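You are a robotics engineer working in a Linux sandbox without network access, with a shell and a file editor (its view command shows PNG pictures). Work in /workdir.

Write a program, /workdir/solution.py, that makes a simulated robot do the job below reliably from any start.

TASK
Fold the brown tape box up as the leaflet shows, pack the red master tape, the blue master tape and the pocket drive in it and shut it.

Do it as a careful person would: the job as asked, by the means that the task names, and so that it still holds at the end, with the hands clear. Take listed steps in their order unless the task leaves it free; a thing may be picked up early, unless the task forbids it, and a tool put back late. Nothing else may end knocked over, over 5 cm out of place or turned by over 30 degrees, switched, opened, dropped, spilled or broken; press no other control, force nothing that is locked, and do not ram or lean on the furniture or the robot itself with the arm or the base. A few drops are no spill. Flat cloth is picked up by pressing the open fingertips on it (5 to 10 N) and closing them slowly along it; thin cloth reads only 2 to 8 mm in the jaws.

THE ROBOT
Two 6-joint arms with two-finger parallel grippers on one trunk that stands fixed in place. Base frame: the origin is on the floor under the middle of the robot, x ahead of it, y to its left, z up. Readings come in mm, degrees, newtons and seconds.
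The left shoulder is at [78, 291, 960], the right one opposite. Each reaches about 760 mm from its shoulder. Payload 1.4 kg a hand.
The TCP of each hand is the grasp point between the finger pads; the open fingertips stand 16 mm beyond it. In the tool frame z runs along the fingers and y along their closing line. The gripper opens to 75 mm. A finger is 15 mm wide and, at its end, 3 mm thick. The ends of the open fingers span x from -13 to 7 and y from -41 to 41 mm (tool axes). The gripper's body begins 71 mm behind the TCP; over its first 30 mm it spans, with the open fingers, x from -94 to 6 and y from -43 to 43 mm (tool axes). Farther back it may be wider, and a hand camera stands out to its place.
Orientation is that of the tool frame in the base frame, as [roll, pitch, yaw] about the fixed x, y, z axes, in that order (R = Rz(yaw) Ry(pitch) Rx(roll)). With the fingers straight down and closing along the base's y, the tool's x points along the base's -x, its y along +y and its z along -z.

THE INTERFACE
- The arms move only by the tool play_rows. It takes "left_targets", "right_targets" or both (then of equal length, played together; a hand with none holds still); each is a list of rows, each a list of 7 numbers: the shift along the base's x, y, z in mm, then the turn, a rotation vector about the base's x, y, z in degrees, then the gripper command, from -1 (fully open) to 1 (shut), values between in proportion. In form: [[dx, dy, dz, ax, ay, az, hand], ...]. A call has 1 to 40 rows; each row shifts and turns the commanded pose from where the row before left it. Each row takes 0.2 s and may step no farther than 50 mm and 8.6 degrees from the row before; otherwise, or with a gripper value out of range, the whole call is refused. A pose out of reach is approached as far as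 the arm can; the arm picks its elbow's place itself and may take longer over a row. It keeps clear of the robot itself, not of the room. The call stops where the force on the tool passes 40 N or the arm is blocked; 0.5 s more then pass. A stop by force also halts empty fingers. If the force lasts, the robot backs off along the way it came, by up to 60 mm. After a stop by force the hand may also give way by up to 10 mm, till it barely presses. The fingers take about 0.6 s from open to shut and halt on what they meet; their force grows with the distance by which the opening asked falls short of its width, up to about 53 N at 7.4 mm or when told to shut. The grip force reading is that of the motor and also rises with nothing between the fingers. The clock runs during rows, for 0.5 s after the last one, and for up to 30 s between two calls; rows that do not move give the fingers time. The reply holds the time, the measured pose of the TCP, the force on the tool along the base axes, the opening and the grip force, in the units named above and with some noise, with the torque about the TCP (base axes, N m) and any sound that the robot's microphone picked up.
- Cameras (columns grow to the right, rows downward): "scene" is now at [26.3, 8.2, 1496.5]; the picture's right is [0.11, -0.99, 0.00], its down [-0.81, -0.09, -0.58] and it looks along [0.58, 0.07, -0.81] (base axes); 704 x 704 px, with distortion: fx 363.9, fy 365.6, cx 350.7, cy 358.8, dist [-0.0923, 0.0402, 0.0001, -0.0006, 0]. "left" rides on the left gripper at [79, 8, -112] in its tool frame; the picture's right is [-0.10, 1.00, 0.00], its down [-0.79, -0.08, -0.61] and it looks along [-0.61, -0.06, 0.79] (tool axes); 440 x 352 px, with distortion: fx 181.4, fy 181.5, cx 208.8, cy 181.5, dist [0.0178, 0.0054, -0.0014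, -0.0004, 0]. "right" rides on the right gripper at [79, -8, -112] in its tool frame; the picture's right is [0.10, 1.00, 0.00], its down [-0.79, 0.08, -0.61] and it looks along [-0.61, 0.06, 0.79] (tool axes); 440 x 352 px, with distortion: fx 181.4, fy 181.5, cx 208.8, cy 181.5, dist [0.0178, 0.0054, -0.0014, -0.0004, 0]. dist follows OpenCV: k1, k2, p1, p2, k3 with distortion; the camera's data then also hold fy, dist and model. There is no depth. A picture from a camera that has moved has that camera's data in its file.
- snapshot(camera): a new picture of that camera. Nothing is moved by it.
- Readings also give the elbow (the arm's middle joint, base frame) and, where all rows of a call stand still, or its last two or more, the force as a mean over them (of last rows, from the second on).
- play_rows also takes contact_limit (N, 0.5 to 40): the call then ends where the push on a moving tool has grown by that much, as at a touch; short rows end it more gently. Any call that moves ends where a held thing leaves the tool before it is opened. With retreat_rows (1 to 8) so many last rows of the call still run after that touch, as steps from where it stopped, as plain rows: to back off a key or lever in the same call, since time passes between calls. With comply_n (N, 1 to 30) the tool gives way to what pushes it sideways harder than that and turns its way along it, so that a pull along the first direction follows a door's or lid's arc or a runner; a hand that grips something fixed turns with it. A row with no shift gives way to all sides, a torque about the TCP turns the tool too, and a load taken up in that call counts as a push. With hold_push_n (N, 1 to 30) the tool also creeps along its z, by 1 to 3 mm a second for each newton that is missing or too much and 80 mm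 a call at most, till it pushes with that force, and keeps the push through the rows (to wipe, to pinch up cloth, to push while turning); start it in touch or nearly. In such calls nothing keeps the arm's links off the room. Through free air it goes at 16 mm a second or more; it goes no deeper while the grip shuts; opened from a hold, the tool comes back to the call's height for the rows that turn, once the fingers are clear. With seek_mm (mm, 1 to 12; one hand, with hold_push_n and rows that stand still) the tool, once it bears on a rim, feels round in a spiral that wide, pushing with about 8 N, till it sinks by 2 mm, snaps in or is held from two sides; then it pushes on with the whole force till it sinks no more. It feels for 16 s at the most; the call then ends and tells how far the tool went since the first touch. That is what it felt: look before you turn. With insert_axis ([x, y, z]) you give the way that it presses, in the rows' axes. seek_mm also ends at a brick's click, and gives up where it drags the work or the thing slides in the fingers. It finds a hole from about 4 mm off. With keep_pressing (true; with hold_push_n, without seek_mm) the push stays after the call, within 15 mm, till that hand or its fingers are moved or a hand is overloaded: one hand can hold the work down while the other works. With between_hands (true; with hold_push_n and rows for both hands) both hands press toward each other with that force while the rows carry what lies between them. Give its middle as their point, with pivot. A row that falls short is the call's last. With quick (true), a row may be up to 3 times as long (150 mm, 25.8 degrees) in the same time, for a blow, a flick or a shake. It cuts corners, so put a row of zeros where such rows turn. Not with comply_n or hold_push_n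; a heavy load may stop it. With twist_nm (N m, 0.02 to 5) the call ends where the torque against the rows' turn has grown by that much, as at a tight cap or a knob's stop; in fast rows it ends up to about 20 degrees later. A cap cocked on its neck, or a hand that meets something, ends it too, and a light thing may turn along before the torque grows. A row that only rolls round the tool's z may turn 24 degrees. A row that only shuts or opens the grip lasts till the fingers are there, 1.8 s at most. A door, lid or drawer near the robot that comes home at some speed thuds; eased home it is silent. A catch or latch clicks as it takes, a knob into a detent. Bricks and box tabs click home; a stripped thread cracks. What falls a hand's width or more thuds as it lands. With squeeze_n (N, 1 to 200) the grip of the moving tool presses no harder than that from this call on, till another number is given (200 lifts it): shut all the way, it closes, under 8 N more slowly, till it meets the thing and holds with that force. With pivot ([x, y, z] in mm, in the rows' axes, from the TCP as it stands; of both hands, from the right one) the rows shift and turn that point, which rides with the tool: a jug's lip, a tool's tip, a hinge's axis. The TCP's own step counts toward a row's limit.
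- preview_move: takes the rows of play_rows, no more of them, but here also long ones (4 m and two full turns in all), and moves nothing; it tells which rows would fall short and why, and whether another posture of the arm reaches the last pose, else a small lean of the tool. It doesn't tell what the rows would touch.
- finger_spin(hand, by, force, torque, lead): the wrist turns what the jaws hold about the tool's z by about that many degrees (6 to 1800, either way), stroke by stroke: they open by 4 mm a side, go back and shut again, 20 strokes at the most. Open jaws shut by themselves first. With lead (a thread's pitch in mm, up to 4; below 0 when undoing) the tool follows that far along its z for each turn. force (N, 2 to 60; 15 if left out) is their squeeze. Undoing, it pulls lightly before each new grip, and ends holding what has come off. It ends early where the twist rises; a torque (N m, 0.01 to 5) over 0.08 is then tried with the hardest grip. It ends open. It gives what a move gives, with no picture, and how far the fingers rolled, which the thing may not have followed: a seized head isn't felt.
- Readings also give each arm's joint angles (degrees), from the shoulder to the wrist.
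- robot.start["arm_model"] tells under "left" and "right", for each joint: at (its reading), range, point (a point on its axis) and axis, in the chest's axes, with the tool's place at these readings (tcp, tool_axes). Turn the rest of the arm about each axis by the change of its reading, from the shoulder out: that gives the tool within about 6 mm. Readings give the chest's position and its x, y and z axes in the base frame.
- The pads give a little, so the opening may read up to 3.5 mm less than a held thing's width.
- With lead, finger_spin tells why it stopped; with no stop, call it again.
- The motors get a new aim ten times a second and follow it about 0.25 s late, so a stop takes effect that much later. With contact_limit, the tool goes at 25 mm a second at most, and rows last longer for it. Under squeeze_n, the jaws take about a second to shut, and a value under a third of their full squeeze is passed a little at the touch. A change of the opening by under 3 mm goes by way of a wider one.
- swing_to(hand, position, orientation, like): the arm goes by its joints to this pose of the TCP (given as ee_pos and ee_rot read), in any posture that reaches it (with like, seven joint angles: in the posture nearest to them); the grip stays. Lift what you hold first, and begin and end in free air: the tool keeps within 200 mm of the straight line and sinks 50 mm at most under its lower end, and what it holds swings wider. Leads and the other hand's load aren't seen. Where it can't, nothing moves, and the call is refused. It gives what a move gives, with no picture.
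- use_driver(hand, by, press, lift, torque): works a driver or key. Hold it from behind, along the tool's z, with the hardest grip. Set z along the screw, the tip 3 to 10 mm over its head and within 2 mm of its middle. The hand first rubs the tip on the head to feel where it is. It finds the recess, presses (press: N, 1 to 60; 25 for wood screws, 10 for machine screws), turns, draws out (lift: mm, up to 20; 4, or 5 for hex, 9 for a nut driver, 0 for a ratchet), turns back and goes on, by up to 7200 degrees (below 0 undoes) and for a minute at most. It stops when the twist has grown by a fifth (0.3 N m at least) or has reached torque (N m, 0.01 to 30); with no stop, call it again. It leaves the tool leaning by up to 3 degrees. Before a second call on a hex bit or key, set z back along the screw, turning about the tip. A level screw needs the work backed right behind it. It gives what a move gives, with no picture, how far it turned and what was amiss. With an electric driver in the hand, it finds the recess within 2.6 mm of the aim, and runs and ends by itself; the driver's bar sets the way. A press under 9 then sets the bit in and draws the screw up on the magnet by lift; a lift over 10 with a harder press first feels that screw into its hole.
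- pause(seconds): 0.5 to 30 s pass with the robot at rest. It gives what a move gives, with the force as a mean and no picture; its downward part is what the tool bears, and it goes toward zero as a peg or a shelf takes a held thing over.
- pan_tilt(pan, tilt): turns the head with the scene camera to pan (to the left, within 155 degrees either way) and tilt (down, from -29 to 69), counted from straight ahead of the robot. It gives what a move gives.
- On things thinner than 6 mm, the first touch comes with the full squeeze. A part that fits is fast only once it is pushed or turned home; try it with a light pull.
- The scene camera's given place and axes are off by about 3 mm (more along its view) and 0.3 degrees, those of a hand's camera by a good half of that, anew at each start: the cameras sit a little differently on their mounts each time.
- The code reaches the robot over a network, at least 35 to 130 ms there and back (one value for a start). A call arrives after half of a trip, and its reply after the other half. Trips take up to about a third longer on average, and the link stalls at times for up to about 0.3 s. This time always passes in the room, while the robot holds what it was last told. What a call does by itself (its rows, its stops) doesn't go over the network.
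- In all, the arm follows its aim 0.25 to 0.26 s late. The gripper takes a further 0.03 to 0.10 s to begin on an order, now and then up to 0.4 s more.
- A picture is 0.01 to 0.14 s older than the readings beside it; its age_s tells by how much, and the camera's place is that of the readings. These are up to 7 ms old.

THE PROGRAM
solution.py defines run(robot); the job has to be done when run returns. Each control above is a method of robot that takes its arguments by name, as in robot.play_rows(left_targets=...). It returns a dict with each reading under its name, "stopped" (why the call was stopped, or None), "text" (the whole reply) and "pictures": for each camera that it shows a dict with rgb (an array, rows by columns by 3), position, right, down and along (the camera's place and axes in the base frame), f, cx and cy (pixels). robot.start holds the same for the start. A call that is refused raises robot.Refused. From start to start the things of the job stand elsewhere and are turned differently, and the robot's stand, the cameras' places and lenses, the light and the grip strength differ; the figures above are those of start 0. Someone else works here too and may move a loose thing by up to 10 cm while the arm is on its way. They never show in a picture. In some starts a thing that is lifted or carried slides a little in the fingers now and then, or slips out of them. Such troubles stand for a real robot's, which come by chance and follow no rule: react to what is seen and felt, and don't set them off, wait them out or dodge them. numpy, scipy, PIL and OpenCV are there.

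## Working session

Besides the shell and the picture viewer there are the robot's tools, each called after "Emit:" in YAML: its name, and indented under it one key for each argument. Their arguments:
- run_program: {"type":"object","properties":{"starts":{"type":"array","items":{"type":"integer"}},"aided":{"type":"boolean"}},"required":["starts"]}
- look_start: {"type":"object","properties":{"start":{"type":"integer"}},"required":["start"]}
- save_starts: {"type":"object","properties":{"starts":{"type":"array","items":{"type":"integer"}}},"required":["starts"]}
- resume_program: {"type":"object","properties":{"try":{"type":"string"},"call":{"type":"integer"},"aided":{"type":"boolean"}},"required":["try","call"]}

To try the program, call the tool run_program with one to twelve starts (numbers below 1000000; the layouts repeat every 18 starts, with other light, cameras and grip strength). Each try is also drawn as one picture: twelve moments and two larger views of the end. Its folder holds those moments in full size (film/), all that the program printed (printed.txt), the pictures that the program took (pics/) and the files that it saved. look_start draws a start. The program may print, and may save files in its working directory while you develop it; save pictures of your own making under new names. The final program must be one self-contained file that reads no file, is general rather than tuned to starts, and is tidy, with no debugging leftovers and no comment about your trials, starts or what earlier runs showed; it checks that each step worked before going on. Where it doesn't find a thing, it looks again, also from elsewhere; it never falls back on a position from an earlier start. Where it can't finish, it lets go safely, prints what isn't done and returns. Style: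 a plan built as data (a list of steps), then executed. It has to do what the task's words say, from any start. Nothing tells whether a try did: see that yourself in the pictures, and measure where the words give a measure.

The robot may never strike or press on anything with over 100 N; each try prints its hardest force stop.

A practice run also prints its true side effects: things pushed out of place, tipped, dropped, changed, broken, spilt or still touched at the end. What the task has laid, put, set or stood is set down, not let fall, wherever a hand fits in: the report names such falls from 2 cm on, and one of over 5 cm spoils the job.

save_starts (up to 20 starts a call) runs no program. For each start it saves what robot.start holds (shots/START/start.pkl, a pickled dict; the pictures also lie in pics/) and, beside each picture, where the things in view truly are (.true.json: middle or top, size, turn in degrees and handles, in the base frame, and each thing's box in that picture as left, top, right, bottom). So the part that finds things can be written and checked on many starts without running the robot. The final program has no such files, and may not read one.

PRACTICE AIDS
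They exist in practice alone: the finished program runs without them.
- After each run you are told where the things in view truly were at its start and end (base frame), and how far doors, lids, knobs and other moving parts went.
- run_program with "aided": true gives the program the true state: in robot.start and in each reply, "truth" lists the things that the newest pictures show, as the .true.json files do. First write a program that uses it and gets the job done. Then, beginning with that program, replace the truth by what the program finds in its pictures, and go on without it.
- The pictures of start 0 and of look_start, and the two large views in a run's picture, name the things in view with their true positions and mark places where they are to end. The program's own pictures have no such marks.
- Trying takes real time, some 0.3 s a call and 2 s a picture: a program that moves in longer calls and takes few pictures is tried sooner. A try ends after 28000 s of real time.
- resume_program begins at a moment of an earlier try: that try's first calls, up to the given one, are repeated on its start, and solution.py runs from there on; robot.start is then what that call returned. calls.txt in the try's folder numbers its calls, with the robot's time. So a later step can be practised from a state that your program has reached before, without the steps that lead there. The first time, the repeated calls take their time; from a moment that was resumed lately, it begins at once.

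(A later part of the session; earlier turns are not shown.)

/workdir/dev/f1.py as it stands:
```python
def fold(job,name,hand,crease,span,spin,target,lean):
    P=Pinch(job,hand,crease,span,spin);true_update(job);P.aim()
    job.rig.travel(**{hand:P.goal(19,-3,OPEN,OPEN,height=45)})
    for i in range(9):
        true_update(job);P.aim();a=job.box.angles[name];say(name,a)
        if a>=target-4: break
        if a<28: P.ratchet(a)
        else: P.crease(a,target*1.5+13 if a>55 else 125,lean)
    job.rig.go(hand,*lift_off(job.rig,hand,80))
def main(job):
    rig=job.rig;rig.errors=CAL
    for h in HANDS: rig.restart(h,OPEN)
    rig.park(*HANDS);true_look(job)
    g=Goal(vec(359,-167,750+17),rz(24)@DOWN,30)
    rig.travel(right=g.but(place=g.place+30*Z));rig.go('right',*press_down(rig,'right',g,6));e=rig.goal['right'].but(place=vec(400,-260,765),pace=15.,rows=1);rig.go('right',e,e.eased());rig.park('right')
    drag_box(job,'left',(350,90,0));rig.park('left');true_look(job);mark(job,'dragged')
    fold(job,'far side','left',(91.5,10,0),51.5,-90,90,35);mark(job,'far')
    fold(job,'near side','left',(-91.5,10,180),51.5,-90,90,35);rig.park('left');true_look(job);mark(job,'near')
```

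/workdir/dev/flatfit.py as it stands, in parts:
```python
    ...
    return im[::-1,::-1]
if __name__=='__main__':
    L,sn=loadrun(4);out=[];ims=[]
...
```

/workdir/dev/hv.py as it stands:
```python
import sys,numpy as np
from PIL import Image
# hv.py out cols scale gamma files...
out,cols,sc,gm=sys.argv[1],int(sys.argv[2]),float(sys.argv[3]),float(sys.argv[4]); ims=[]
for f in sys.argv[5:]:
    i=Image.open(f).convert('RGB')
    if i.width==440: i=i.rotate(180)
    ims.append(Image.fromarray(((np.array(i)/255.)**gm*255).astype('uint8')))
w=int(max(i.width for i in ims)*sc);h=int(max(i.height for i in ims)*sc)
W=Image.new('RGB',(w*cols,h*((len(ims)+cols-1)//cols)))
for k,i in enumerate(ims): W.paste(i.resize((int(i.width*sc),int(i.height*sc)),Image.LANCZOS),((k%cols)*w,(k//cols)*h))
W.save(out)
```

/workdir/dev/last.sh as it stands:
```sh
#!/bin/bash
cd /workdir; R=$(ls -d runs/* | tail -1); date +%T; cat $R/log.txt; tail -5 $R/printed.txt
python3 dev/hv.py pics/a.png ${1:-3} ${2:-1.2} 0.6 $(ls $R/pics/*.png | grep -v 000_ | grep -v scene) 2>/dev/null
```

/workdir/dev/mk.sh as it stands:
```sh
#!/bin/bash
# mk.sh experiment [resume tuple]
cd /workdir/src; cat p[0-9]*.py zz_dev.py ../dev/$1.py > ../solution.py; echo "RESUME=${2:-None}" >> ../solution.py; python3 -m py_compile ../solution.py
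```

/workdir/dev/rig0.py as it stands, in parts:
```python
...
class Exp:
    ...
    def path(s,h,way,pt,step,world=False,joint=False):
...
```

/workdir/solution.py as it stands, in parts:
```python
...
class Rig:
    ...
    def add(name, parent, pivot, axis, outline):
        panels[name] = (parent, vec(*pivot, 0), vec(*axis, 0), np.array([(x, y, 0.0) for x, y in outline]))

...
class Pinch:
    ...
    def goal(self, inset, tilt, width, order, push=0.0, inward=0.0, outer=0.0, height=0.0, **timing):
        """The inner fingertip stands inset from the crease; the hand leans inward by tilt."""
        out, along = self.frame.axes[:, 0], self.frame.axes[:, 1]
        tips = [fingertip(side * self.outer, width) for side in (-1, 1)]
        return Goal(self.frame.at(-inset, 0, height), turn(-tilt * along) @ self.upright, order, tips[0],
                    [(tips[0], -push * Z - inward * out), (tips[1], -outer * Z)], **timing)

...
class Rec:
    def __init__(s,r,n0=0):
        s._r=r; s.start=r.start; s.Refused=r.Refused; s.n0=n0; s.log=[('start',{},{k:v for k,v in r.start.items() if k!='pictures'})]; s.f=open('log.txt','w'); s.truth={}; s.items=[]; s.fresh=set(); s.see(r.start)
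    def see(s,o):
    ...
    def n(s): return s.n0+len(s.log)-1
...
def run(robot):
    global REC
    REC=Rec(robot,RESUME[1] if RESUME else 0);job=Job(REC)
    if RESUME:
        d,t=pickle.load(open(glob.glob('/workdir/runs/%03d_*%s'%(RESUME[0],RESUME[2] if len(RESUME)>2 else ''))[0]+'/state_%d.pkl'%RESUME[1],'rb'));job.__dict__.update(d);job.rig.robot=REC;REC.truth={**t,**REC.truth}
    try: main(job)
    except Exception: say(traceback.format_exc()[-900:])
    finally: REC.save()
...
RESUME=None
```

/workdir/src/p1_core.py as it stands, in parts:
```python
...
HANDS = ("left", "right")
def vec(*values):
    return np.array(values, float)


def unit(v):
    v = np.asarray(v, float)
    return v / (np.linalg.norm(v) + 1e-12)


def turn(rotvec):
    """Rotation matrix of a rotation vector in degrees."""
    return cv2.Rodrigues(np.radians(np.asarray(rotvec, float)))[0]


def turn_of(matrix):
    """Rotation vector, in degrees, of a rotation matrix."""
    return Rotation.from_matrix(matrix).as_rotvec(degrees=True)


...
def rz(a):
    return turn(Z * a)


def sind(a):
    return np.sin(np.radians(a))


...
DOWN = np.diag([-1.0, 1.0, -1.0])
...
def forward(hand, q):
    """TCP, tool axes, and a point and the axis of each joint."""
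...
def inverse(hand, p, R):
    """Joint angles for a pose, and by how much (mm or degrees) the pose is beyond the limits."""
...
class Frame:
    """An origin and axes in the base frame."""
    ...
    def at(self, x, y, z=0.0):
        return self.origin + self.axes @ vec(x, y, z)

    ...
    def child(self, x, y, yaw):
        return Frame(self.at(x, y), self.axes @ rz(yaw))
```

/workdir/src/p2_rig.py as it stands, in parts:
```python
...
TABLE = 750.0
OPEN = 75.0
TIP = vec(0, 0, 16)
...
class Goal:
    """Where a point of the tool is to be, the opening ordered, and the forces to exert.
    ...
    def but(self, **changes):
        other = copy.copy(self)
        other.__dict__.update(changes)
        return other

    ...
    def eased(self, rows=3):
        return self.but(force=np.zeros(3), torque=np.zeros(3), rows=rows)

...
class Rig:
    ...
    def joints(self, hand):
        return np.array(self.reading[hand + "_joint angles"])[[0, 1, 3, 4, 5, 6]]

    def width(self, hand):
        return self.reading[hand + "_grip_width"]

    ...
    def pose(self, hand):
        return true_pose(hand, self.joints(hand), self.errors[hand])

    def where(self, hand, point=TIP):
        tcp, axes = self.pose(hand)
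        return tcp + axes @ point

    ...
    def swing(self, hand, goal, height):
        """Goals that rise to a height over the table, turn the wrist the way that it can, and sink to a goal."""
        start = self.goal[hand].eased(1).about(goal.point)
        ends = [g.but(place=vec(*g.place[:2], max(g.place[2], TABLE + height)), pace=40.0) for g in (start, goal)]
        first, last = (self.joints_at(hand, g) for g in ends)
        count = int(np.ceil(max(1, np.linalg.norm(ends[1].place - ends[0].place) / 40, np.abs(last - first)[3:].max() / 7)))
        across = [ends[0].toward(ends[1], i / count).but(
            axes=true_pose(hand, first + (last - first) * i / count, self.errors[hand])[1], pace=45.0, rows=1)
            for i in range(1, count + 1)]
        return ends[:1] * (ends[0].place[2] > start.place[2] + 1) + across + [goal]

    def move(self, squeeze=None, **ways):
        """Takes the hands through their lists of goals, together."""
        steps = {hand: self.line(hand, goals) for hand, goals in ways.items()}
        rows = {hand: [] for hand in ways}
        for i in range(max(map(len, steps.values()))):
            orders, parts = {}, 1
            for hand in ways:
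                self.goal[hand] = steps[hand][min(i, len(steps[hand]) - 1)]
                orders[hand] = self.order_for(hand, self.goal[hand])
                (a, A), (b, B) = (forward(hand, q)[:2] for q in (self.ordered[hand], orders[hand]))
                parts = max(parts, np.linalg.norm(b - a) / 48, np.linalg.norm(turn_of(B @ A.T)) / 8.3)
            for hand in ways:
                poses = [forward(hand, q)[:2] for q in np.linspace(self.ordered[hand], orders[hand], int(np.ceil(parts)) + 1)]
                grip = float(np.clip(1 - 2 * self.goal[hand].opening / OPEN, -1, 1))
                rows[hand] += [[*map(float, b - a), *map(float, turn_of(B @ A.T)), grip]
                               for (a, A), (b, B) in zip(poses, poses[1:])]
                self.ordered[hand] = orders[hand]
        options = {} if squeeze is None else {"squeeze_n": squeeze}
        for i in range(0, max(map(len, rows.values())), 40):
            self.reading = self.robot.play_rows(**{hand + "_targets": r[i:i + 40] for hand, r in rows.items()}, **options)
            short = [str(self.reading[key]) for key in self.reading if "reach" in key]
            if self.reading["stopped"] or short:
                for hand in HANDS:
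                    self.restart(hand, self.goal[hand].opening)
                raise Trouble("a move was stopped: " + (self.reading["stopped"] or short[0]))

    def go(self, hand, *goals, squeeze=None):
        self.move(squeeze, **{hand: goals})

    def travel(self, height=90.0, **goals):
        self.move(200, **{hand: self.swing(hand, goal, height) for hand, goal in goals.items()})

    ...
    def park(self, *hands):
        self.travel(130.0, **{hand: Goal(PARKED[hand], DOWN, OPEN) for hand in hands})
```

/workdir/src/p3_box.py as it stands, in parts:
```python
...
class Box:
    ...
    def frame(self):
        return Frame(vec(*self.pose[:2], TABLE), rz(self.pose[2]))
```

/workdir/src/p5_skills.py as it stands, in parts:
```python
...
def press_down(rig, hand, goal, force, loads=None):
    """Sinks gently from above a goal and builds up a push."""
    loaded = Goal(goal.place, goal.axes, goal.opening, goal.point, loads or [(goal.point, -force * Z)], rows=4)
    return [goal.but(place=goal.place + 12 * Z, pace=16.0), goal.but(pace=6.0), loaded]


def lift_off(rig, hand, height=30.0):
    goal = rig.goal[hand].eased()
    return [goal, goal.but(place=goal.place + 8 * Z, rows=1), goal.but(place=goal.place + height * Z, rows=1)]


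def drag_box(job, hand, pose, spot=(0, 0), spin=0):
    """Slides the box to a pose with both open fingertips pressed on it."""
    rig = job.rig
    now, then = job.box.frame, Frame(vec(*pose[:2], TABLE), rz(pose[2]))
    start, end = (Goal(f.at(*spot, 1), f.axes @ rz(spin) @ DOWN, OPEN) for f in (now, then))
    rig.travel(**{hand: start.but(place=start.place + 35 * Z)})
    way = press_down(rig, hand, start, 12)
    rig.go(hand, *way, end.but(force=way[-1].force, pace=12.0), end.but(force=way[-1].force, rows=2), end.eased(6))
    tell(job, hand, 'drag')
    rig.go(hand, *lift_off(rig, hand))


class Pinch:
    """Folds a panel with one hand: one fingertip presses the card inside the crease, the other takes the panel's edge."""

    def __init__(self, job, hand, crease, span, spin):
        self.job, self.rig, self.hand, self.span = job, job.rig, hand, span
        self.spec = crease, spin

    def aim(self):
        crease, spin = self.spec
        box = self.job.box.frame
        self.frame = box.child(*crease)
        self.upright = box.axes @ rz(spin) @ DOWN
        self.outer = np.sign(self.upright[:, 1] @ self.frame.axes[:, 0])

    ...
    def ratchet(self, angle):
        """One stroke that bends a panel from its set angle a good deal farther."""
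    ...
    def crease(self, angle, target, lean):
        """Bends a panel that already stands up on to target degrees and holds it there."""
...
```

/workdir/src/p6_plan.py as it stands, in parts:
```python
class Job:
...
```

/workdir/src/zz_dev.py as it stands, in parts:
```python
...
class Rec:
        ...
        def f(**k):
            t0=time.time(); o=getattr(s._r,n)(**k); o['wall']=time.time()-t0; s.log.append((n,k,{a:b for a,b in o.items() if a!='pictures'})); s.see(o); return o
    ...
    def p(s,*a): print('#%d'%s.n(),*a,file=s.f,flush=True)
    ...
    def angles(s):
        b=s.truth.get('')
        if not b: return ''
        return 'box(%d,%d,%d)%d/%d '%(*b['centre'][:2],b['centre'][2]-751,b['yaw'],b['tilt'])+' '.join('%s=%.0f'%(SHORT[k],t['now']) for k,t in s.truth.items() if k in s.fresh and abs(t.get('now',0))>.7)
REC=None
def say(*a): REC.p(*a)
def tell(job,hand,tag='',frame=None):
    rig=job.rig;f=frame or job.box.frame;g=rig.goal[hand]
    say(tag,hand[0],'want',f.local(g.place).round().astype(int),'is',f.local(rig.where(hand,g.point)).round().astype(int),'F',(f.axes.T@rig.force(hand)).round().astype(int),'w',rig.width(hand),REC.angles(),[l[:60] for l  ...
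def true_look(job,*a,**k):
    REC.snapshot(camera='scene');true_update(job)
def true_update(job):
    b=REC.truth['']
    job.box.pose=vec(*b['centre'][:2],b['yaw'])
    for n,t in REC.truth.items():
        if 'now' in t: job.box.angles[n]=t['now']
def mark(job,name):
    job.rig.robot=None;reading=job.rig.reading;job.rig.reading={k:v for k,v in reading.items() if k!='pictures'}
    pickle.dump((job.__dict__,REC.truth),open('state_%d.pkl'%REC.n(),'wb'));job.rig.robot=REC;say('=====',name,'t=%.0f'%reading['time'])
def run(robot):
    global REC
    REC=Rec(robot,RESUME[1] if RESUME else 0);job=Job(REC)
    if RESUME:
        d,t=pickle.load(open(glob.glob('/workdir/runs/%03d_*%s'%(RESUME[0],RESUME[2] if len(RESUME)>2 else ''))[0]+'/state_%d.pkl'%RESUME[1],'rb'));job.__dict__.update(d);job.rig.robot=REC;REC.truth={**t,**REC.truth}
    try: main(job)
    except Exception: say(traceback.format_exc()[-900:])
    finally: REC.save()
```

```bash
cd /workdir/src && sed -i 's/return ends\[:1\] \* (ends\[0\].place\[2\] > start.place\[2\] + 1) + across + \[goal\]/return ends[:1] * int(ends[0].place[2] > start.place[2] + 1) + across + [goal]/' p2_rig.py
cat > ../dev/dry.py <<'E'
import pickle,json,os,sys,numpy as np
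os.makedirs('/tmp/dry',exist_ok=True);os.chdir('/tmp/dry')
G={'__name__':'sol'};import types
M=types.ModuleType('sol');sys.modules['sol']=M;G=M.__dict__
exec(compile(open('/workdir/solution.py').read(),'solution.py','exec'),G)
class Mock:
    class Refused(Exception):pass
    def __init__(s):
        s.start=pickle.load(open('/workdir/shots/14/start.pkl','rb'));T=json.load(open('/workdir/shots/14/pics/000_scene.true.json'))['things']
        if G.get('RESUME'):
            import glob;R=G['RESUME'];L=pickle.load(open(glob.glob('/workdir/runs/%03d_*%s'%(R[0],R[2] if len(R)>2 else ''))[0]+'/state_%d.pkl'%R[1],'rb'));s.start={**s.start,**L[0]['rig'].reading};T=list(L[1].values())+[t for t in T if 'box' not in t['name']]
            s.P={h:list(G['forward'](h,L[0]['rig'].ordered[h])[:2]) for h in('left','right')}
        else: s.P={h:list(G['forward'](h,np.array(s.start[h+'_joint angles'])[[0,1,3,4,5,6]])[:2]) for h in('left','right')}
        s.start['truth']=T;s.o=dict(s.start,stopped=None,text='');s.bad=0
    def play_rows(s,**k):
        o=dict(s.o)
        for h in('left','right'):
            rows=k.get(h+'_targets') or []
            assert len(rows)<=40
            for r in rows:
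                assert np.linalg.norm(r[:3])<=50 and np.linalg.norm(r[3:6])<=8.6 and abs(r[6])<=1,r
                s.P[h]=[s.P[h][0]+r[:3],G['turn'](r[3:6])@s.P[h][1]];q,e=G['inverse'](h,*s.P[h])
                o[h+'_joint angles']=[*q[:2],0,*q[2:]];o[h+'_grip_width']=max(37.5*(1-r[6]),50 if r[6]==1 and k.get('squeeze_n',200)<100 else 0)
        o['time']+=.2*max(len(k.get(h+'_targets') or []) for h in('left','right'))+.6;s.o=o;return dict(o)
    def pause(s,seconds):s.o['time']+=seconds;return dict(s.o)
    def pan_tilt(s,**k):return dict(s.o)
    def preview_move(s,**k):return dict(s.o)
    def snapshot(s,camera):return dict(pictures={camera:s.start['pictures'][camera]},truth=s.start['truth'],time=s.o['time'])
o_at=G['Rig'].joints_at;seen=set()
def joints_at(self,hand,goal):
    q=o_at(self,hand,goal);p,R=G['true_pose'](hand,q,self.errors[hand]);e=np.linalg.norm(G['turn_of'](R@goal.axes.T));d=np.linalg.norm(p+R@goal.point-goal.place)
    if (e>3 or d>2) and G['REC'].n() not in seen: seen.add(G['REC'].n());print('relaxed #%d'%G['REC'].n(),hand,goal.place.round(),'%.0f deg %.0f mm'%(e,d),q.round())
    return q
G['Rig'].joints_at=joints_at
G['run'](Mock())
t=open('log.txt').read();print(t[t.index('Traceback'):] if 'Traceback' in t else t.splitlines()[-1])
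E
echo 'python3 ../dev/dry.py | tail -${3:-14}' >> ../dev/mk.sh; ../dev/mk.sh f1
```

```text
#89 wall 0 sim 182.1999999999999
```

Emit:
run_program:
  starts: [14]
  aided: true

```text
start 14: the program ran to its end; ended at 28 s after 11 calls; force stops 0; side effects: none; picture: runs/027_start14/film.png
truly, at the start (base frame, mm): brown tape box middle [331.0, 69.0, 751.0], turned 7.0 degrees; master tape middle [359.0, -167.0, 760.0], turned -66.0 degrees; brown tape box inside top [331.0, 70.0, 753.0], turned 7.0 degrees; master tape middle [283.0, -289.0, 758.0], turned 136.0 degrees; pocket drive middle [508.0, -250.0, 760.0], turned 91.0 degrees; brown tape box left side middle [215.0, 54.0, 751.0], turned to -0.0 degrees (shut 90.0, open 0.0); brown tape box front wall middle [347.0, -53.0, 751.0], turned to -0.0 degrees (shut 90.0, open 0.0); brown tape box left front ear middle [231.0, -68.0, 751.0], turned to -0.0 degrees (shut 90.0, open 0.0); brown tape box back wall middle [316.0, 190.0, 751.0], turned to 0.0 degrees (shut 90.0, open 0.0); brown tape box left back ear middle [200.0, 175.0, 751.0], turned to 0.0 degrees (shut 90.0, open 0.0); brown tape box wall top middle [350.0, -81.0, 751.0], turned to -0.0 degrees (shut 90.0, open 0.0); brown tape box right side middle [448.0, 83.0, 751.0], turned to -0.0 degrees (shut 90.0, open 0.0); brown tape box inner wall middle [354.0, -110.0, 751.0], turned to 0.0 degrees (shut 90.0, open 0.0); brown tape box right front ear middle [463.0, -38.0, 751.0], turned to -0.0 degrees (shut 90.0, open 0.0); brown tape box right back ear middle [432.0, 204.0, 751.0], turned to 0.0 degrees (shut 90.0, open 0.0); brown tape box lid middle [302.0, 306.0, 751.0], turned to 0.0 degrees (shut 90.0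, open 0.0)
truly, at the end (base frame, mm): brown tape box middle [340.0, 80.0, 751.0], turned 8.0 degrees; master tape middle [397.0, -255.0, 758.0], turned -66.0 degrees; brown tape box inside top [340.0, 81.0, 753.0], turned 8.0 degrees; master tape middle [283.0, -289.0, 758.0], turned 136.0 degrees; pocket drive middle [508.0, -250.0, 760.0], turned 91.0 degrees; brown tape box lid flap middle [293.0, 428.0, 751.0], turned to 0.0 degrees (shut 90.0, open 0.0); brown tape box left lid wing middle [202.0, 306.0, 752.0], turned to 0.0 degrees (shut 90.0, open 0.0); brown tape box lid middle [308.0, 317.0, 752.0], turned to -0.0 degrees (shut 90.0, open 0.0); brown tape box right lid wing middle [414.0, 335.0, 752.0], turned to 0.0 degrees (shut 90.0, open 0.0); brown tape box left back ear middle [208.0, 185.0, 752.0], turned to 0.1 degrees (shut 90.0, open 0.0); brown tape box back wall middle [324.0, 201.0, 751.0], turned to 0.0 degrees (shut 90.0, open 0.0); brown tape box right back ear middle [440.0, 216.0, 752.0], turned to 0.2 degrees (shut 90.0, open 0.0)
truly, parts that move: brown tape box left side turns from 90 (shut) to 0 (open) degrees: -0 at the start, -0 to 0.2 on the way, 0.2 at the end; brown tape box front wall turns from 90 (shut) to 0 (open) degrees: -0 at the start, -0 to -0 on the way, 0 at the end; brown tape box left front ear turns from 90 (shut) to 0 (open) degrees: -0 at the start, -0 to -0 on the way, 0 at the end; brown tape box back wall turns from 90 (shut) to 0 (open) degrees: 0 at the start, 0 to 0 on the way, 0 at the end; brown tape box left back ear turns from 90 (shut) to 0 (open) degrees: 0 at the start, 0 to 0.1 on the way, 0.1 at the end; brown tape box wall top turns from 90 (shut) to 0 (open) degrees: -0 at the start, -0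 to -0 on the way, -0 at the end; brown tape box right side turns from 90 (shut) to 0 (open) degrees: -0 at the start, -0 to 0.2 on the way, 0.2 at the end; brown tape box inner wall turns from 90 (shut) to 0 (open) degrees: 0 at the start, 0 to 0 on the way, -0 at the end
```

```bash
/workdir/dev/last.sh
```

```text
04:32:46
#8 drag l want [21 19  1] is [13 18  3] F [-1 -2  3] w 75.0 box(340,80,0)8/0  
#11 Traceback (most recent call last):
  File "solution.py", line 551, in run
    try: main(job)
         ~~~~^^^^^
  File "solution.py", line 569, in main
    drag_box(job,'left',(350,90,0));rig.park('left');true_look(job);mark(job,'dragged')
                                                                    ~~~~^^^^^^^^^^^^^^^
  File "solution.py", line 545, in mark
    pickle.dump((job.__dict__,REC.truth),open('state_%d.pkl'%REC.n(),'wb'));job.rig.robot=REC;say('=====',name,'t=%.0f'%reading['time'])
    ~~~~~~~~~~~^^^^^^^^^^^^^^^^^^^^^^^^^^^^^^^^^^^^^^^^^^^^^^^^^^^^^^^^^^^^
_pickle.PicklingError: Can't pickle <class '<run_path>.Rig'>: import of module '<run_path>' failed

#11 wall 27 sim None
```

```bash
cd /workdir/src && python3 - <<'E'
s=open('zz_dev.py').read()
s=s.replace("pickle.dump((job.__dict__,REC.truth),open('state_%d.pkl'%REC.n(),'wb'))","f=open('state_%d.pkl'%REC.n(),'wb');PK(f).dump((job.__dict__,REC.truth));f.close()")
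s=s.replace("d,t=pickle.load(open(glob.glob('/workdir/runs/%03d_*%s'%(RESUME[0],RESUME[2] if len(RESUME)>2 else ''))[0]+'/state_%d.pkl'%RESUME[1],'rb'));","d,t=load_state();")
s=s.replace("def mark(job,name):","""class PK(pickle.Pickler):
    def persistent_id(s,o):
        if isinstance(o,type) and globals().get(o.__name__) is o and o.__module__==Job.__module__: return o.__name__
        if o is REC: return 'REC'
class UPK(pickle.Unpickler):
    def persistent_load(s,n): return globals()[n]
def load_state(): return UPK(open(glob.glob('/workdir/runs/%03d_*%s'%(RESUME[0],RESUME[2] if len(RESUME)>2 else ''))[0]+'/state_%d.pkl'%RESUME[1],'rb')).load()
def mark(job,name):""")
s=s.replace("job.rig.robot=None;reading","reading").replace("job.rig.robot=REC;say('=====","say('=====")
s=s.replace("job.__dict__.update(d);job.rig.robot=REC;","job.__dict__.update(d);")
s=s.replace("(job.__dict__,REC.truth)","({k:v for k,v in job.__dict__.items() if k!='pics'},REC.truth)")
open('zz_dev.py','w').write(s)
s=open('../dev/dry.py').read()
s=s.replace("import glob;R=G['RESUME'];L=pickle.load(open(glob.glob('/workdir/runs/%03d_*%s'%(R[0],R[2] if len(R)>2 else ''))[0]+'/state_%d.pkl'%R[1],'rb'));","L=G['load_state']();")
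open('../dev/dry.py','w').write(s)
s=open('p5_skills.py').read()
a=s.index('def drag_box');b=s.index('class Pinch')
s=s[:a]+'''def drag_box(job, pose, spots):
    """Slides the box to a pose with the shut fingertips pressed on it at the given spots."""
    rig, start = job.rig, job.box.pose.copy()
    count = int(max(2, np.linalg.norm(pose[:2] - start[:2]) / 40, abs(pose[2] - start[2]) / 6))
    frames = [Frame(vec(*p[:2], TABLE), rz(p[2])) for p in np.linspace(start, pose, count + 1)]
    paths = {hand: [Goal(f.at(*spot, 1), DOWN, 0, loads=[(TIP, -9 * Z)], pace=14.0) for f in frames] for hand, spot in spots.items()}
    rig.travel(**{hand: path[0].eased(1).but(place=path[0].place + 35 * Z) for hand, path in paths.items()})
    rig.move(**{hand: press_down(rig, hand, path[0].eased(1), 9) for hand, path in paths.items()})
    rig.move(**{hand: path[1:] + [path[-1].but(rows=2)] for hand, path in paths.items()})
    for hand in paths: tell(job, hand, 'drag')
    for _ in range(2):
        lag = {hand: (path[-1].place - rig.where(hand)) * vec(1, 1, 0) for hand, path in paths.items()}
        if max(map(np.linalg.norm, lag.values())) < 4:
            break
        rig.move(**{hand: [rig.goal[hand].but(place=rig.goal[hand].place + lag[hand], rows=3)] for hand in paths})
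        for hand in paths: tell(job, hand, 'drag')
    rig.move(**{hand: [rig.goal[hand].but(place=vec(*rig.where(hand)[:2], TABLE + 1), rows=2)] for hand in paths})
    rig.move(**{hand: lift_off(rig, hand) for hand in paths})


'''+s[b:]
open('p5_skills.py','w').write(s)
s=open('../dev/f1.py').read()
s=s.replace("rig.park('right')\n    drag_box(job,'left',(350,90,0));rig.park('left')","rig.go('right',*lift_off(rig,'right'))\n    drag_box(job,vec(350,90,0),dict(left=(0,240),right=(-30,-150)));rig.park(*HANDS)")
open('../dev/f1.py','w').write(s)
E
../dev/mk.sh f1
```

```text
#92 wall 0 sim 182.79999999999993
```

Emit:
run_program:
  starts: [14]
  aided: true

```text
start 14: the program ran to its end; ended at 139 s after 54 calls; force stops 0; side effects: none; picture: runs/028_start14/film.png
truly, at the start (base frame, mm): brown tape box middle [331.0, 69.0, 751.0], turned 7.0 degrees; master tape middle [359.0, -167.0, 760.0], turned -66.0 degrees; brown tape box inside top [331.0, 70.0, 753.0], turned 7.0 degrees; master tape middle [283.0, -289.0, 758.0], turned 136.0 degrees; pocket drive middle [508.0, -250.0, 760.0], turned 91.0 degrees; brown tape box left side middle [215.0, 54.0, 751.0], turned to -0.0 degrees (shut 90.0, open 0.0); brown tape box front wall middle [347.0, -53.0, 751.0], turned to -0.0 degrees (shut 90.0, open 0.0); brown tape box left front ear middle [231.0, -68.0, 751.0], turned to -0.0 degrees (shut 90.0, open 0.0); brown tape box back wall middle [316.0, 190.0, 751.0], turned to 0.0 degrees (shut 90.0, open 0.0); brown tape box left back ear middle [200.0, 175.0, 751.0], turned to 0.0 degrees (shut 90.0, open 0.0); brown tape box wall top middle [350.0, -81.0, 751.0], turned to -0.0 degrees (shut 90.0, open 0.0); brown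 tape box right side middle [448.0, 83.0, 751.0], turned to -0.0 degrees (shut 90.0, open 0.0); brown tape box inner wall middle [354.0, -110.0, 751.0], turned to 0.0 degrees (shut 90.0, open 0.0); brown tape box right front ear middle [463.0, -38.0, 751.0], turned to -0.0 degrees (shut 90.0, open 0.0); brown tape box right back ear middle [432.0, 204.0, 751.0], turned to 0.0 degrees (shut 90.0, open 0.0); brown tape box lid middle [302.0, 306.0, 751.0], turned to 0.0 degrees (shut 90.0, open 0.0)
truly, at the end (base frame, mm): brown tape box middle [346.0, 83.0, 751.0], turned 2.0 degrees; master tape middle [397.0, -253.0, 758.0], turned -66.0 degrees; brown tape box inside top [346.0, 84.0, 753.0], turned 2.0 degrees; master tape middle [283.0, -289.0, 758.0], turned 136.0 degrees; pocket drive middle [508.0, -250.0, 760.0], turned 91.0 degrees; brown tape box left side middle [229.0, 79.0, 752.0], turned to 0.1 degrees (shut 90.0, open 0.0); brown tape box left back ear middle [225.0, 200.0, 752.0], turned to 0.1 degrees (shut 90.0, open 0.0); brown tape box left front ear middle [233.0, -44.0, 752.0], turned to 0.3 degrees (shut 90.0, open 0.0); brown tape box back wall middle [342.0, 205.0, 752.0], turned to 0.0 degrees (shut 90.0, open 0.0); brown tape box front wall middle [350.0, -40.0, 752.0], turned to 0.0 degrees (shut 90.0, open 0.0); brown tape box wall top middle [351.0, -69.0, 752.0], turned to 0.2 degrees (shut 90.0, open 0.0); brown tape box right side middle [440.0, 86.0, 777.0], turned to 84.0 degrees (shut 90.0, open 0.0); brown tape box inner wall middle [352.0, -97.0, 752.0], turned to -0.0 degrees (shut 90.0, open 0.0); brown tape box right back ear middle [436.0, 207.0, 777.0], turned to 1.1 degrees (shut 90.0, open 0.0); brown tape box left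 lid wing middle [231.0, 322.0, 752.0], turned to 0.1 degrees (shut 90.0, open 0.0); brown tape box right front ear middle [444.0, -37.0, 777.0], turned to 1.1 degrees (shut 90.0, open 0.0)
truly, parts that move: brown tape box left side turns from 90 (shut) to 0 (open) degrees: -0 at the start, -0 to 0.1 on the way, 0.1 at the end; brown tape box front wall turns from 90 (shut) to 0 (open) degrees: -0 at the start, -0.1 to 0.5 on the way, 0 at the end; brown tape box left front ear turns from 90 (shut) to 0 (open) degrees: -0 at the start, -0 to 0.3 on the way, 0.3 at the end; brown tape box back wall turns from 90 (shut) to 0 (open) degrees: 0 at the start, 0 to 0.2 on the way, 0 at the end; brown tape box left back ear turns from 90 (shut) to 0 (open) degrees: 0 at the start, 0 to 0.1 on the way, 0.1 at the end; brown tape box wall top turns from 90 (shut) to 0 (open) degrees: -0 at the start, -0 to 0.3 on the way, 0.2 at the end; brown tape box right side turns from 90 (shut) to 0 (open) degrees: -0 at the start, -0 to 141.4 on the way, 84 at the end; brown tape box inner wall turns from 90 (shut) to 0 (open) degrees: 0 at the start, 0 to 0 on the way, -0 at the end
```

```bash
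/workdir/dev/last.sh
```

```text
04:36:41
#9 drag l want [ 51 257   1] is [  4 242   3] F [-5 -3  7] w 0.2 box(331,69,1)7/0  
#9 drag r want [ -27 -127    1] is [ -32 -147    4] F [ 0 -3 12] w 0.2 box(331,69,1)7/0  
#10 drag l want [ 97 271   1] is [ 43 257   2] F [-5 -1  8] w 0.2 box(341,80,1)3/0  
#10 drag r want [ -21 -107    1] is [ -32 -133    4] F [ 0 -4 12] w 0.2 box(341,80,1)3/0  
#11 drag l want [105 271   1] is [ 53 260   1] F [-4 -1  8] w 0.2 box(343,82,1)2/0  
#11 drag r want [ -16 -100    1] is [ -32 -131    4] F [-2 -4 12] w 0.2 box(343,82,1)2/0  
#15 ===== dragged t=31
#16 far side 0.0
#18 shut in [-22.4  -7.1] out [ 49.2 -10.7] w 71.7 F [ 2 26] box(344,82,0)2/0 
#19 tilt in [-24.8  -4.6] out [29.8  5.4] w 55.5 F [ 3 24] box(343,82,0)2/0 fS=4
#20 far side 3.7
#22 shut in [-18.8  -6.7] out [ 49.9 -10.4] w 68.8 F [ 3 26] box(344,82,0)2/0 fS=4
#23 tilt in [-27.7  -6. ] out [25.7 25.5] w 62.0 F [ 4 22] box(344,82,0)2/0 fS=51
#24 far side 21.3
#26 shut in [-17.6  -5.4] out [49.1 -8.5] w 66.8 F [ 2 24] box(347,82,0)2/0 fS=22
#27 tilt in [-23.8  -4.7] out [24.1 19.8] w 53.8 F [ 5 22] box(346,82,0)2/0 fS=65
#28 far side 29.8
#30 half 24 33 in [-28.7  -4.3] out [-1.7 13.3] w 32.2 F [ 5 25] box(347,82,0)2/0 fS=105
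#31 over 20 in [-29.1  -5.5] out [-14.    4.3] w 18.0 F [ 5 24] box(347,82,0)2/0 fS=121
#32 far side 67.7
#34 half 49 53 in [-61.7  -6. ] out [-17.4  21.4] w 52.0 F [ 3 27] box(347,82,0)2/0 fS=112
#35 over 28 in [-56.3  -6.4] out [-32.8   8.7] w 28.0 F [ 4 24] box(346,82,0)2/0 fS=141 fFE=-13 fBE=-13
#36 far side 80.2
#38 half 50 54 in [-58.4  -3.6] out [-14.4  24.8] w 52.4 F [ 4 26] box(346,82,0)2/0 fS=111 fFE=1 fBE=1
#39 over 28 in [-56.9  -6.4] out [-32.4   9.4] w 29.1 F [ 5 24] box(346,82,0)2/0 fS=141 fFE=-14 fBE=-14
#40 far side 83.0
#42 half 50 54 in [-60.3  -6.2] out [-15.7  22.1] w 52.8 F [ 3 26] box(346,83,0)2/0 fS=111 fFE=1 fBE=1
#43 over 28 in [-56.5  -6.1] out [-32.4   9.5] w 28.7 F [ 4 24] box(346,83,0)2/0 fS=141 fFE=-14 fBE=-14
#44 far side 83.8
#46 half 50 54 in [-59.4  -5.9] out [-14.8  22.9] w 53.1 F [ 3 24] box(346,83,0)2/0 fS=110 fFE=1 fBE=1
#47 over 28 in [-56.5  -6.5] out [-32.8   8.8] w 28.2 F [ 4 24] box(346,83,0)2/0 fS=141 fFE=-13 fBE=-13
#48 far side 83.9
#50 half 50 54 in [-59.9  -6. ] out [-15.1  22.3] w 53.0 F [ 2 26] box(346,83,0)2/0 fS=110 fFE=1 fBE=1
#51 over 28 in [-57.2  -6.7] out [-33.   9.] w 28.8 F [ 3 25] box(346,83,0)2/0 fS=141 fFE=-13 fBE=-13
#53 ===== far t=136
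#54 n run
    try: main(job)
         ~~~~^^^^^
  File "solution.py", line 586, in main
    fold(job,'near side','left',(-91.5,10,180),51.5,-90,90,35);rig.park('left');true_look(job);mark(job,'near')
    ~~~~^^^^^^^^^^^^^^^^^^^^^^^^^^^^^^^^^^^^^^^^^^^^^^^^^^^^^^
  File "solution.py", line 571, in fold
    job.rig.travel(**{hand:P.goal(19,-3,OPEN,OPEN,height=45)})
    ~~~~~~~~~~~~~~^^^^^^^^^^^^^^^^^^^^^^^^^^^^^^^^^^^^^^^^^^^^
  File "solution.py", line 335, in travel
    self.move(200, **{hand: self.swing(hand, goal, height) for hand, goal in goals.items()})
    ~~~~~~~~~^^^^^^^^^^^^^^^^^^^^^^^^^^^^^^^^^^^^^^^^^^^^^^^^^^^^^^^^^^^^^^^^^^^^^^^^^^^^^^^
  File "solution.py", line 329, in move
    raise Trouble("a move was stopped: " + (self.reading["stopped"] or short[0]))
<run_path>.Trouble: a move was stopped: row 9 (row 9: the arm would meet the robot's body; short by 19.0 mm and 0.0 degrees)

#54 wall 167 sim 138.5
```

```bash
cd /workdir/dev; cat > t.py <<'E'
exec(open('../src/p1_core.py').read())
LAY=[(473,196,-17),(331,238,-1),(396,18,31),(503,188,8),(394,42,13),(461,178,-19),(478,157,3),(472,62,14),(341,257,13),(299,153,-14),(530,78,27),(345,273,-25),(363,146,-14),(535,28,28),(331,69,7),(537,145,27),(425,139,21),(497,71,4)]
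def maxtilt(h,box,s,y,spin,hx=91.5):
    f=box.child(s*hx,y,90-90*s);up=box.axes@rz(spin)@DOWN;o=np.sign(up[:,1]@f.axes[:,0]);best=-9
    for t in range(-3,46,2):
        R=turn(-t*f.axes[:,1])@up;w=75 if t<10 else 62;p=f.at(-19,0,0)-R@vec(0,-o*w/2,16)
        if inverse(h,p,R)[1]>-1:break
        best=t
    return best
for i,(x,y,a) in enumerate(LAY+[(370,90,0),(445,90,0),(445,90,10),(445,150,0)]):
    box=Frame((x,y,750),rz(a));o=[]
    for s in(1,-1):
        for h in HANDS:
            o.append('%s%s:'%('fn'[s<0],h[0])+','.join('%3d'%max(maxtilt(h,box,s,yy,sp) for yy in(-40,0,40)) for sp in(-90,90)))
    print(i,(x,y,a),*o,' wings',[maxtilt('left',box,s,245,sp,86.5) for s in(1,-1) for sp in(-90,90)])
E
python3 t.py
cat > f2.py <<'E'
import re
def main(job):
    rig=job.rig;rig.errors={h:np.zeros(12) for h in HANDS}
    rig.park(*HANDS)
    for h,ys in(('left',(0,75,150,250,350)),('right',(-300,-200,-100,0,75))):
        for spin in(-90,90,0):
            out=[]
            for y in ys:
                p,R=forward(h,rig.ordered[h])[:2];R1=rz(spin)@DOWN@np.eye(3);p1=vec(330,y,769)
                rows=[[*map(float,vec(330,y,900)-p),*map(float,turn_of(R1@R.T)),-1],[0,0,-131,0,0,0,-1]]+[[-10,0,0,0,0,0,-1]]*20
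                o=REC.preview_move(**{h+'_targets':rows});t=o['text'];m=re.search(r'row (\d+)[^\n]{0,60}',t)
                out.append((y,330-10*(int(m.group(1))-2),m.group(0)[7:40][-14:]) if m else (y,None))
            say(h,spin,out)
    say({k:v for k,v in o.items() if k not in('truth','pictures')})
E
./mk.sh f2
```

```text
0 (473, 196, -17) fl: -9, -9 fr: -9, -9 nl: 33, 33 nr: -9, -9  wings [-9, -9, -9, 19]
1 (331, 238, -1) fl: 45, 45 fr: -9, -9 nl: 45, 45 nr: -9, -9  wings [15, 45, -9, 45]
2 (396, 18, 31) fl: 45, -9 fr: -9, -9 nl: 45, -9 nr: 29, 29  wings [45, -9, 45, -9]
3 (503, 188, 8) fl: -9, -9 fr: -9, -9 nl: 29, 33 nr: -9, -9  wings [-9, -9, 33, 31]
4 (394, 42, 13) fl: 45, -9 fr: -9, -9 nl: 43, -9 nr: -9, 27  wings [45, 45, 45, 45]
5 (461, 178, -19) fl: -9, -9 fr: -9, -9 nl: 35, 35 nr: -9, -9  wings [-9, -9, -9, 21]
6 (478, 157, 3) fl: -9, -9 fr: -9, -9 nl: 33, 35 nr: -9, -9  wings [45, -9, 35, 33]
7 (472, 62, 14) fl: -9, -9 fr: -9, -9 nl: 31, -9 nr: -9, 15  wings [45, 45, 43, 45]
8 (341, 257, 13) fl: 45, 45 fr: -9, -9 nl: 45, 45 nr: -9, -9  wings [45, 45, -9, 45]
9 (299, 153, -14) fl: 45, 45 fr: -9, -9 nl: 45, 45 nr: -9, 35  wings [45, 45, -9, 45]
10 (530, 78, 27) fl: -9, -9 fr: -9, -9 nl: 23, -9 nr:  9,  7  wings [45, 45, 43, -9]
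11 (345, 273, -25) fl: 45, 45 fr: -9, -9 nl: 45, 45 nr: -9, -9  wings [-9, -9, -9, 35]
12 (363, 146, -14) fl: 45, 45 fr: -9, -9 nl: 45, 45 nr: -9, 13  wings [45, 45, -9, 41]
13 (535, 28, 28) fl: -9, -9 fr: -9, -9 nl: 13, -9 nr: 11, 11  wings [45, -3, 43, -9]
14 (331, 69, 7) fl: 45, -9 fr: -9, -9 nl: 45, -9 nr: -9, 35  wings [45, 45, 45, -9]
15 (537, 145, 27) fl: -9, -9 fr: -9, -9 nl: 25, -9 nr:  1, -9  wings [45, 45, 41, 43]
16 (425, 139, 21) fl: 45, -9 fr: -9, -9 nl: 45, -9 nr: -9, 11  wings [45, 45, 45, 45]
17 (497, 71, 4) fl: -9, -9 fr: -9, -9 nl: 25, -9 nr: -9,  9  wings [-9, -9, 33, 33]
18 (370, 90, 0) fl: 45, 45 fr: -9, -9 nl: 45, -9 nr: -9, 27  wings [45, 45, 45, 45]
19 (445, 90, 0) fl: -9, 45 fr: -9, -9 nl: 33, -9 nr: -9, 15  wings [45, 45, 39, 37]
20 (445, 90, 10) fl: -9,  5 fr: -9, -9 nl: 35, -9 nr: -9, 15  wings [45, 45, 43, 45]
21 (445, 150, 0) fl: 45, 45 fr: -9, -9 nl: 37, 39 nr: -9, -1  wings [45, 45, 39, 37]
#31 wall 0 sim 3.4000000000000004
```

Emit:
run_program:
  starts: [14]

```text
start 14: the program ran to its end; ended at 7 s after 31 calls; force stops 0; side effects: none; picture: runs/029_start14/film.png
truly, at the start (base frame, mm): brown tape box middle [331.0, 69.0, 751.0], turned 7.0 degrees; master tape middle [359.0, -167.0, 760.0], turned -66.0 degrees; brown tape box inside top [331.0, 70.0, 753.0], turned 7.0 degrees; master tape middle [283.0, -289.0, 758.0], turned 136.0 degrees; pocket drive middle [508.0, -250.0, 760.0], turned 91.0 degrees; brown tape box left side middle [215.0, 54.0, 751.0], turned to -0.0 degrees (shut 90.0, open 0.0); brown tape box front wall middle [347.0, -53.0, 751.0], turned to -0.0 degrees (shut 90.0, open 0.0); brown tape box left front ear middle [231.0, -68.0, 751.0], turned to -0.0 degrees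 (shut 90.0, open 0.0); brown tape box back wall middle [316.0, 190.0, 751.0], turned to 0.0 degrees (shut 90.0, open 0.0); brown tape box left back ear middle [200.0, 175.0, 751.0], turned to 0.0 degrees (shut 90.0, open 0.0); brown tape box wall top middle [350.0, -81.0, 751.0], turned to -0.0 degrees (shut 90.0, open 0.0); brown tape box right side middle [448.0, 83.0, 751.0], turned to -0.0 degrees (shut 90.0, open 0.0); brown tape box inner wall middle [354.0, -110.0, 751.0], turned to 0.0 degrees (shut 90.0, open 0.0); brown tape box right front ear middle [463.0, -38.0, 751.0], turned to -0.0 degrees (shut 90.0, open 0.0); brown tape box right back ear middle [432.0, 204.0, 751.0], turned to 0.0 degrees (shut 90.0, open 0.0); brown tape box lid middle [302.0, 306.0, 751.0], turned to 0.0 degrees (shut 90.0, open 0.0)
truly, at the end (base frame, mm): brown tape box middle [331.0, 69.0, 751.0], turned 7.0 degrees; master tape middle [359.0, -167.0, 760.0], turned -66.0 degrees; brown tape box inside top [331.0, 70.0, 753.0], turned 7.0 degrees; master tape middle [283.0, -289.0, 758.0], turned 136.0 degrees; pocket drive middle [508.0, -250.0, 760.0], turned 91.0 degrees; brown tape box lid flap middle [288.0, 418.0, 751.0], turned to 0.0 degrees (shut 90.0, open 0.0); brown tape box left lid wing middle [195.0, 296.0, 751.0], turned to 0.0 degrees (shut 90.0, open 0.0); brown tape box lid middle [302.0, 306.0, 751.0], turned to 0.0 degrees (shut 90.0, open 0.0); brown tape box right lid wing middle [407.0, 323.0, 751.0], turned to 0.0 degrees (shut 90.0, open 0.0); brown tape box left back ear middle [200.0, 175.0, 751.0], turned to 0.0 degrees (shut 90.0, open 0.0); brown tape box back wall middle [316.0, 190.0, 751.0], turned to 0.0 degrees (shut 90.0, open 0.0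); brown tape box right back ear middle [432.0, 204.0, 751.0], turned to 0.0 degrees (shut 90.0, open 0.0); brown tape box inner wall middle [354.0, -110.0, 751.0], turned to 0.0 degrees (shut 90.0, open 0.0); brown tape box left front ear middle [231.0, -68.0, 751.0], turned to -0.0 degrees (shut 90.0, open 0.0)
truly, parts that move: brown tape box left side turns from 90 (shut) to 0 (open) degrees: -0 at the start, -0 to -0 on the way, -0 at the end; brown tape box front wall turns from 90 (shut) to 0 (open) degrees: -0 at the start, -0 to -0 on the way, -0 at the end; brown tape box left front ear turns from 90 (shut) to 0 (open) degrees: -0 at the start, -0 to -0 on the way, -0 at the end; brown tape box back wall turns from 90 (shut) to 0 (open) degrees: 0 at the start, 0 to 0 on the way, 0 at the end; brown tape box left back ear turns from 90 (shut) to 0 (open) degrees: 0 at the start, 0 to 0 on the way, 0 at the end; brown tape box wall top turns from 90 (shut) to 0 (open) degrees: -0 at the start, -0 to -0 on the way, -0 at the end; brown tape box right side turns from 90 (shut) to 0 (open) degrees: -0 at the start, -0 to -0 on the way, -0 at the end; brown tape box inner wall turns from 90 (shut) to 0 (open) degrees: 0 at the start, 0 to 0 on the way, 0 at the end
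```

```bash
/workdir/dev/last.sh | cut -c1-900
```

```text
04:38:09
#6 left -90 [(0, 220, ', 19, 20, 21, '), (75, 220, ', 19, 20, 21, '), (150, 220, ', 19, 20, 21, '), (250, 220, ', 19, 20, 21, '), (350, 220, ', 19, 20, 21, ')]
#11 left 90 [(0, 340, ', 9, 10, 11, 1'), (75, 340, ', 9, 10, 11, 1'), (150, 250, ', 16, 17, 18, '), (250, 220, ', 19, 20, 21, '), (350, 220, ', 19, 20, 21, ')]
#16 left 0 [(0, 160, ': the arm woul'), (75, 160, ': the arm woul'), (150, 160, ': the arm woul'), (250, 190, ', 22 (row 16: '), (350, 190, ', 22 (row 16: ')]
#21 right -90 [(-300, 220, ', 19, 20, 21, '), (-200, 220, ', 19, 20, 21, '), (-100, 340, ', 9, 10, 11, 1'), (0, 340, ', 9, 10, 11, 1'), (75, 340, ', 9, 10, 11, 1')]
#26 right 90 [(-300, 220, ', 19, 20, 21, '), (-200, 220, ', 19, 20, 21, '), (-100, 220, ', 19, 20, 21, '), (0, 220, ', 19, 20, 21, '), (75, 220, ', 19, 20, 21, ')]
#31 right 0 [(-300, 200, ', 21, 22 (row '), (-200, 180, ' (row 17: the '), (-100, 160, ': the arm woul'), (0, 160, ': the arm woul'), (75, 160, ': the arm woul')]
#31 {'stopped': None, 'text': "right hand would fall short: row 19, 20, 21, 22 (row 19: the arm would meet the robot's body; short by 11.0 mm and 0.0 degrees; no clear posture reaches the last pose from here)", 'right hand would fall short': "row 19, 20, 21, 22 (row 19: the arm would meet the robot's body; short by 11.0 mm and 0.0 degrees; no clear posture reaches the last pose from here)", 'wall': 0.27945899963378906}
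#31 wall 17 sim None
```

```bash
cd /workdir/src && python3 - <<'E'
s=open('p5_skills.py').read()
a=s.index('def drag_box');b=s.index('class Pinch')
s=s[:a]+'''def slide(rig, hand, goal, shift, push, grip):
    """Presses the fingertips on a flat thing and drags it along; grip is the share of the push that friction takes."""
    rig.travel(**{hand: goal.but(place=goal.place + 35 * Z)})
    pulling = goal.but(force=push * (grip * unit(shift) - Z), rows=2)
    end = pulling.but(place=goal.place + shift, pace=12.0)
    rig.go(hand, *press_down(rig, hand, goal, push), pulling, end, end.but(rows=2))
    tell(JOB, hand, 'slide')
    here = rig.where(hand, goal.point)
    rig.go(hand, end.but(place=vec(*here[:2], goal.place[2]), force=-push * Z, rows=2))
    rig.go(hand, *lift_off(rig, hand))


def shift_box(job, hand, spot, spin, pose, height=30.0):
    """Takes the box by a standing wall and slides it to a pose."""
    rig, start = job.rig, job.box.pose.copy()
    count = int(max(2, np.linalg.norm(pose[:2] - start[:2]) / 40, abs(pose[2] - start[2]) / 6))
    frames = [Frame(vec(*p[:2], TABLE), rz(p[2])) for p in np.linspace(start, pose, count + 1)]
    path = [Goal(f.at(*spot, height), f.axes @ rz(spin) @ DOWN, 0, pace=16.0) for f in frames]
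    rig.travel(**{hand: path[0].but(place=path[0].place + 40 * Z, opening=40)})
    rig.go(hand, path[0].but(opening=40))
    rig.go(hand, path[0].but(rows=1), path[0].but(rows=3), *path[1:], path[-1].but(rows=2))
    tell(job, hand, 'shift')
    rig.go(hand, path[-1].but(opening=40, rows=2), path[-1].but(opening=40, place=path[-1].place + 45 * Z))


'''+s[b:]
open('p5_skills.py','w').write(s)
s=open('zz_dev.py').read()
s=s.replace("global REC\n","global REC,JOB\n").replace("job=Job(REC)","JOB=job=Job(REC)")
open('zz_dev.py','w').write(s)
E
cat > ../dev/f3.py <<'E'
def fold(job,name,hand,crease,span,spin,target,lean):
    P=Pinch(job,hand,crease,span,spin);true_update(job);P.aim()
    job.rig.travel(**{hand:P.goal(19,-3,OPEN,OPEN,height=45+span*sind(job.box.angles[name]))});extra=8;full=False
    for i in range(8):
        true_update(job);P.aim();a=job.box.angles[name];say(name,a)
        if a>=target-4: break
        if full: extra+=(target-a)*1.3
        if a<28: P.ratchet(a)
        elif a<55: P.crease(a,125,lean)
        else: P.crease(a,target*1.5+13+extra,lean);full=True
    job.rig.go(hand,*lift_off(job.rig,hand,80))
def main(job):
    rig=job.rig
    for w,N,mu,d in((75,10,.4,(-40,0)),(0,10,.4,(0,40)),(0,16,.5,(40,0)),(75,16,.5,(0,-40)),(75,6,.5,(-40,30)),(0,6,.5,(40,-30))):
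        true_update(job);say(w,N,mu,d,job.box.pose)
        slide(rig,'left',Goal(job.box.frame.at(0,60,1),DOWN,w),vec(*d,0),N,mu)
    true_update(job);say(job.box.pose)
    shift_box(job,'left',(93,30),-90,vec(380,110,0));rig.park('left');true_look(job);mark(job,'shifted')
    fold(job,'far side','left',(91.5,10,0),51.5,-90,90,35)
    fold(job,'near side','left',(-91.5,10,180),51.5,-90,90,35);rig.park('left');true_look(job);mark(job,'near')
E
../dev/mk.sh f3 "(28,53)"
```

```text
#153 wall 2 sim 385.0999999999999
```

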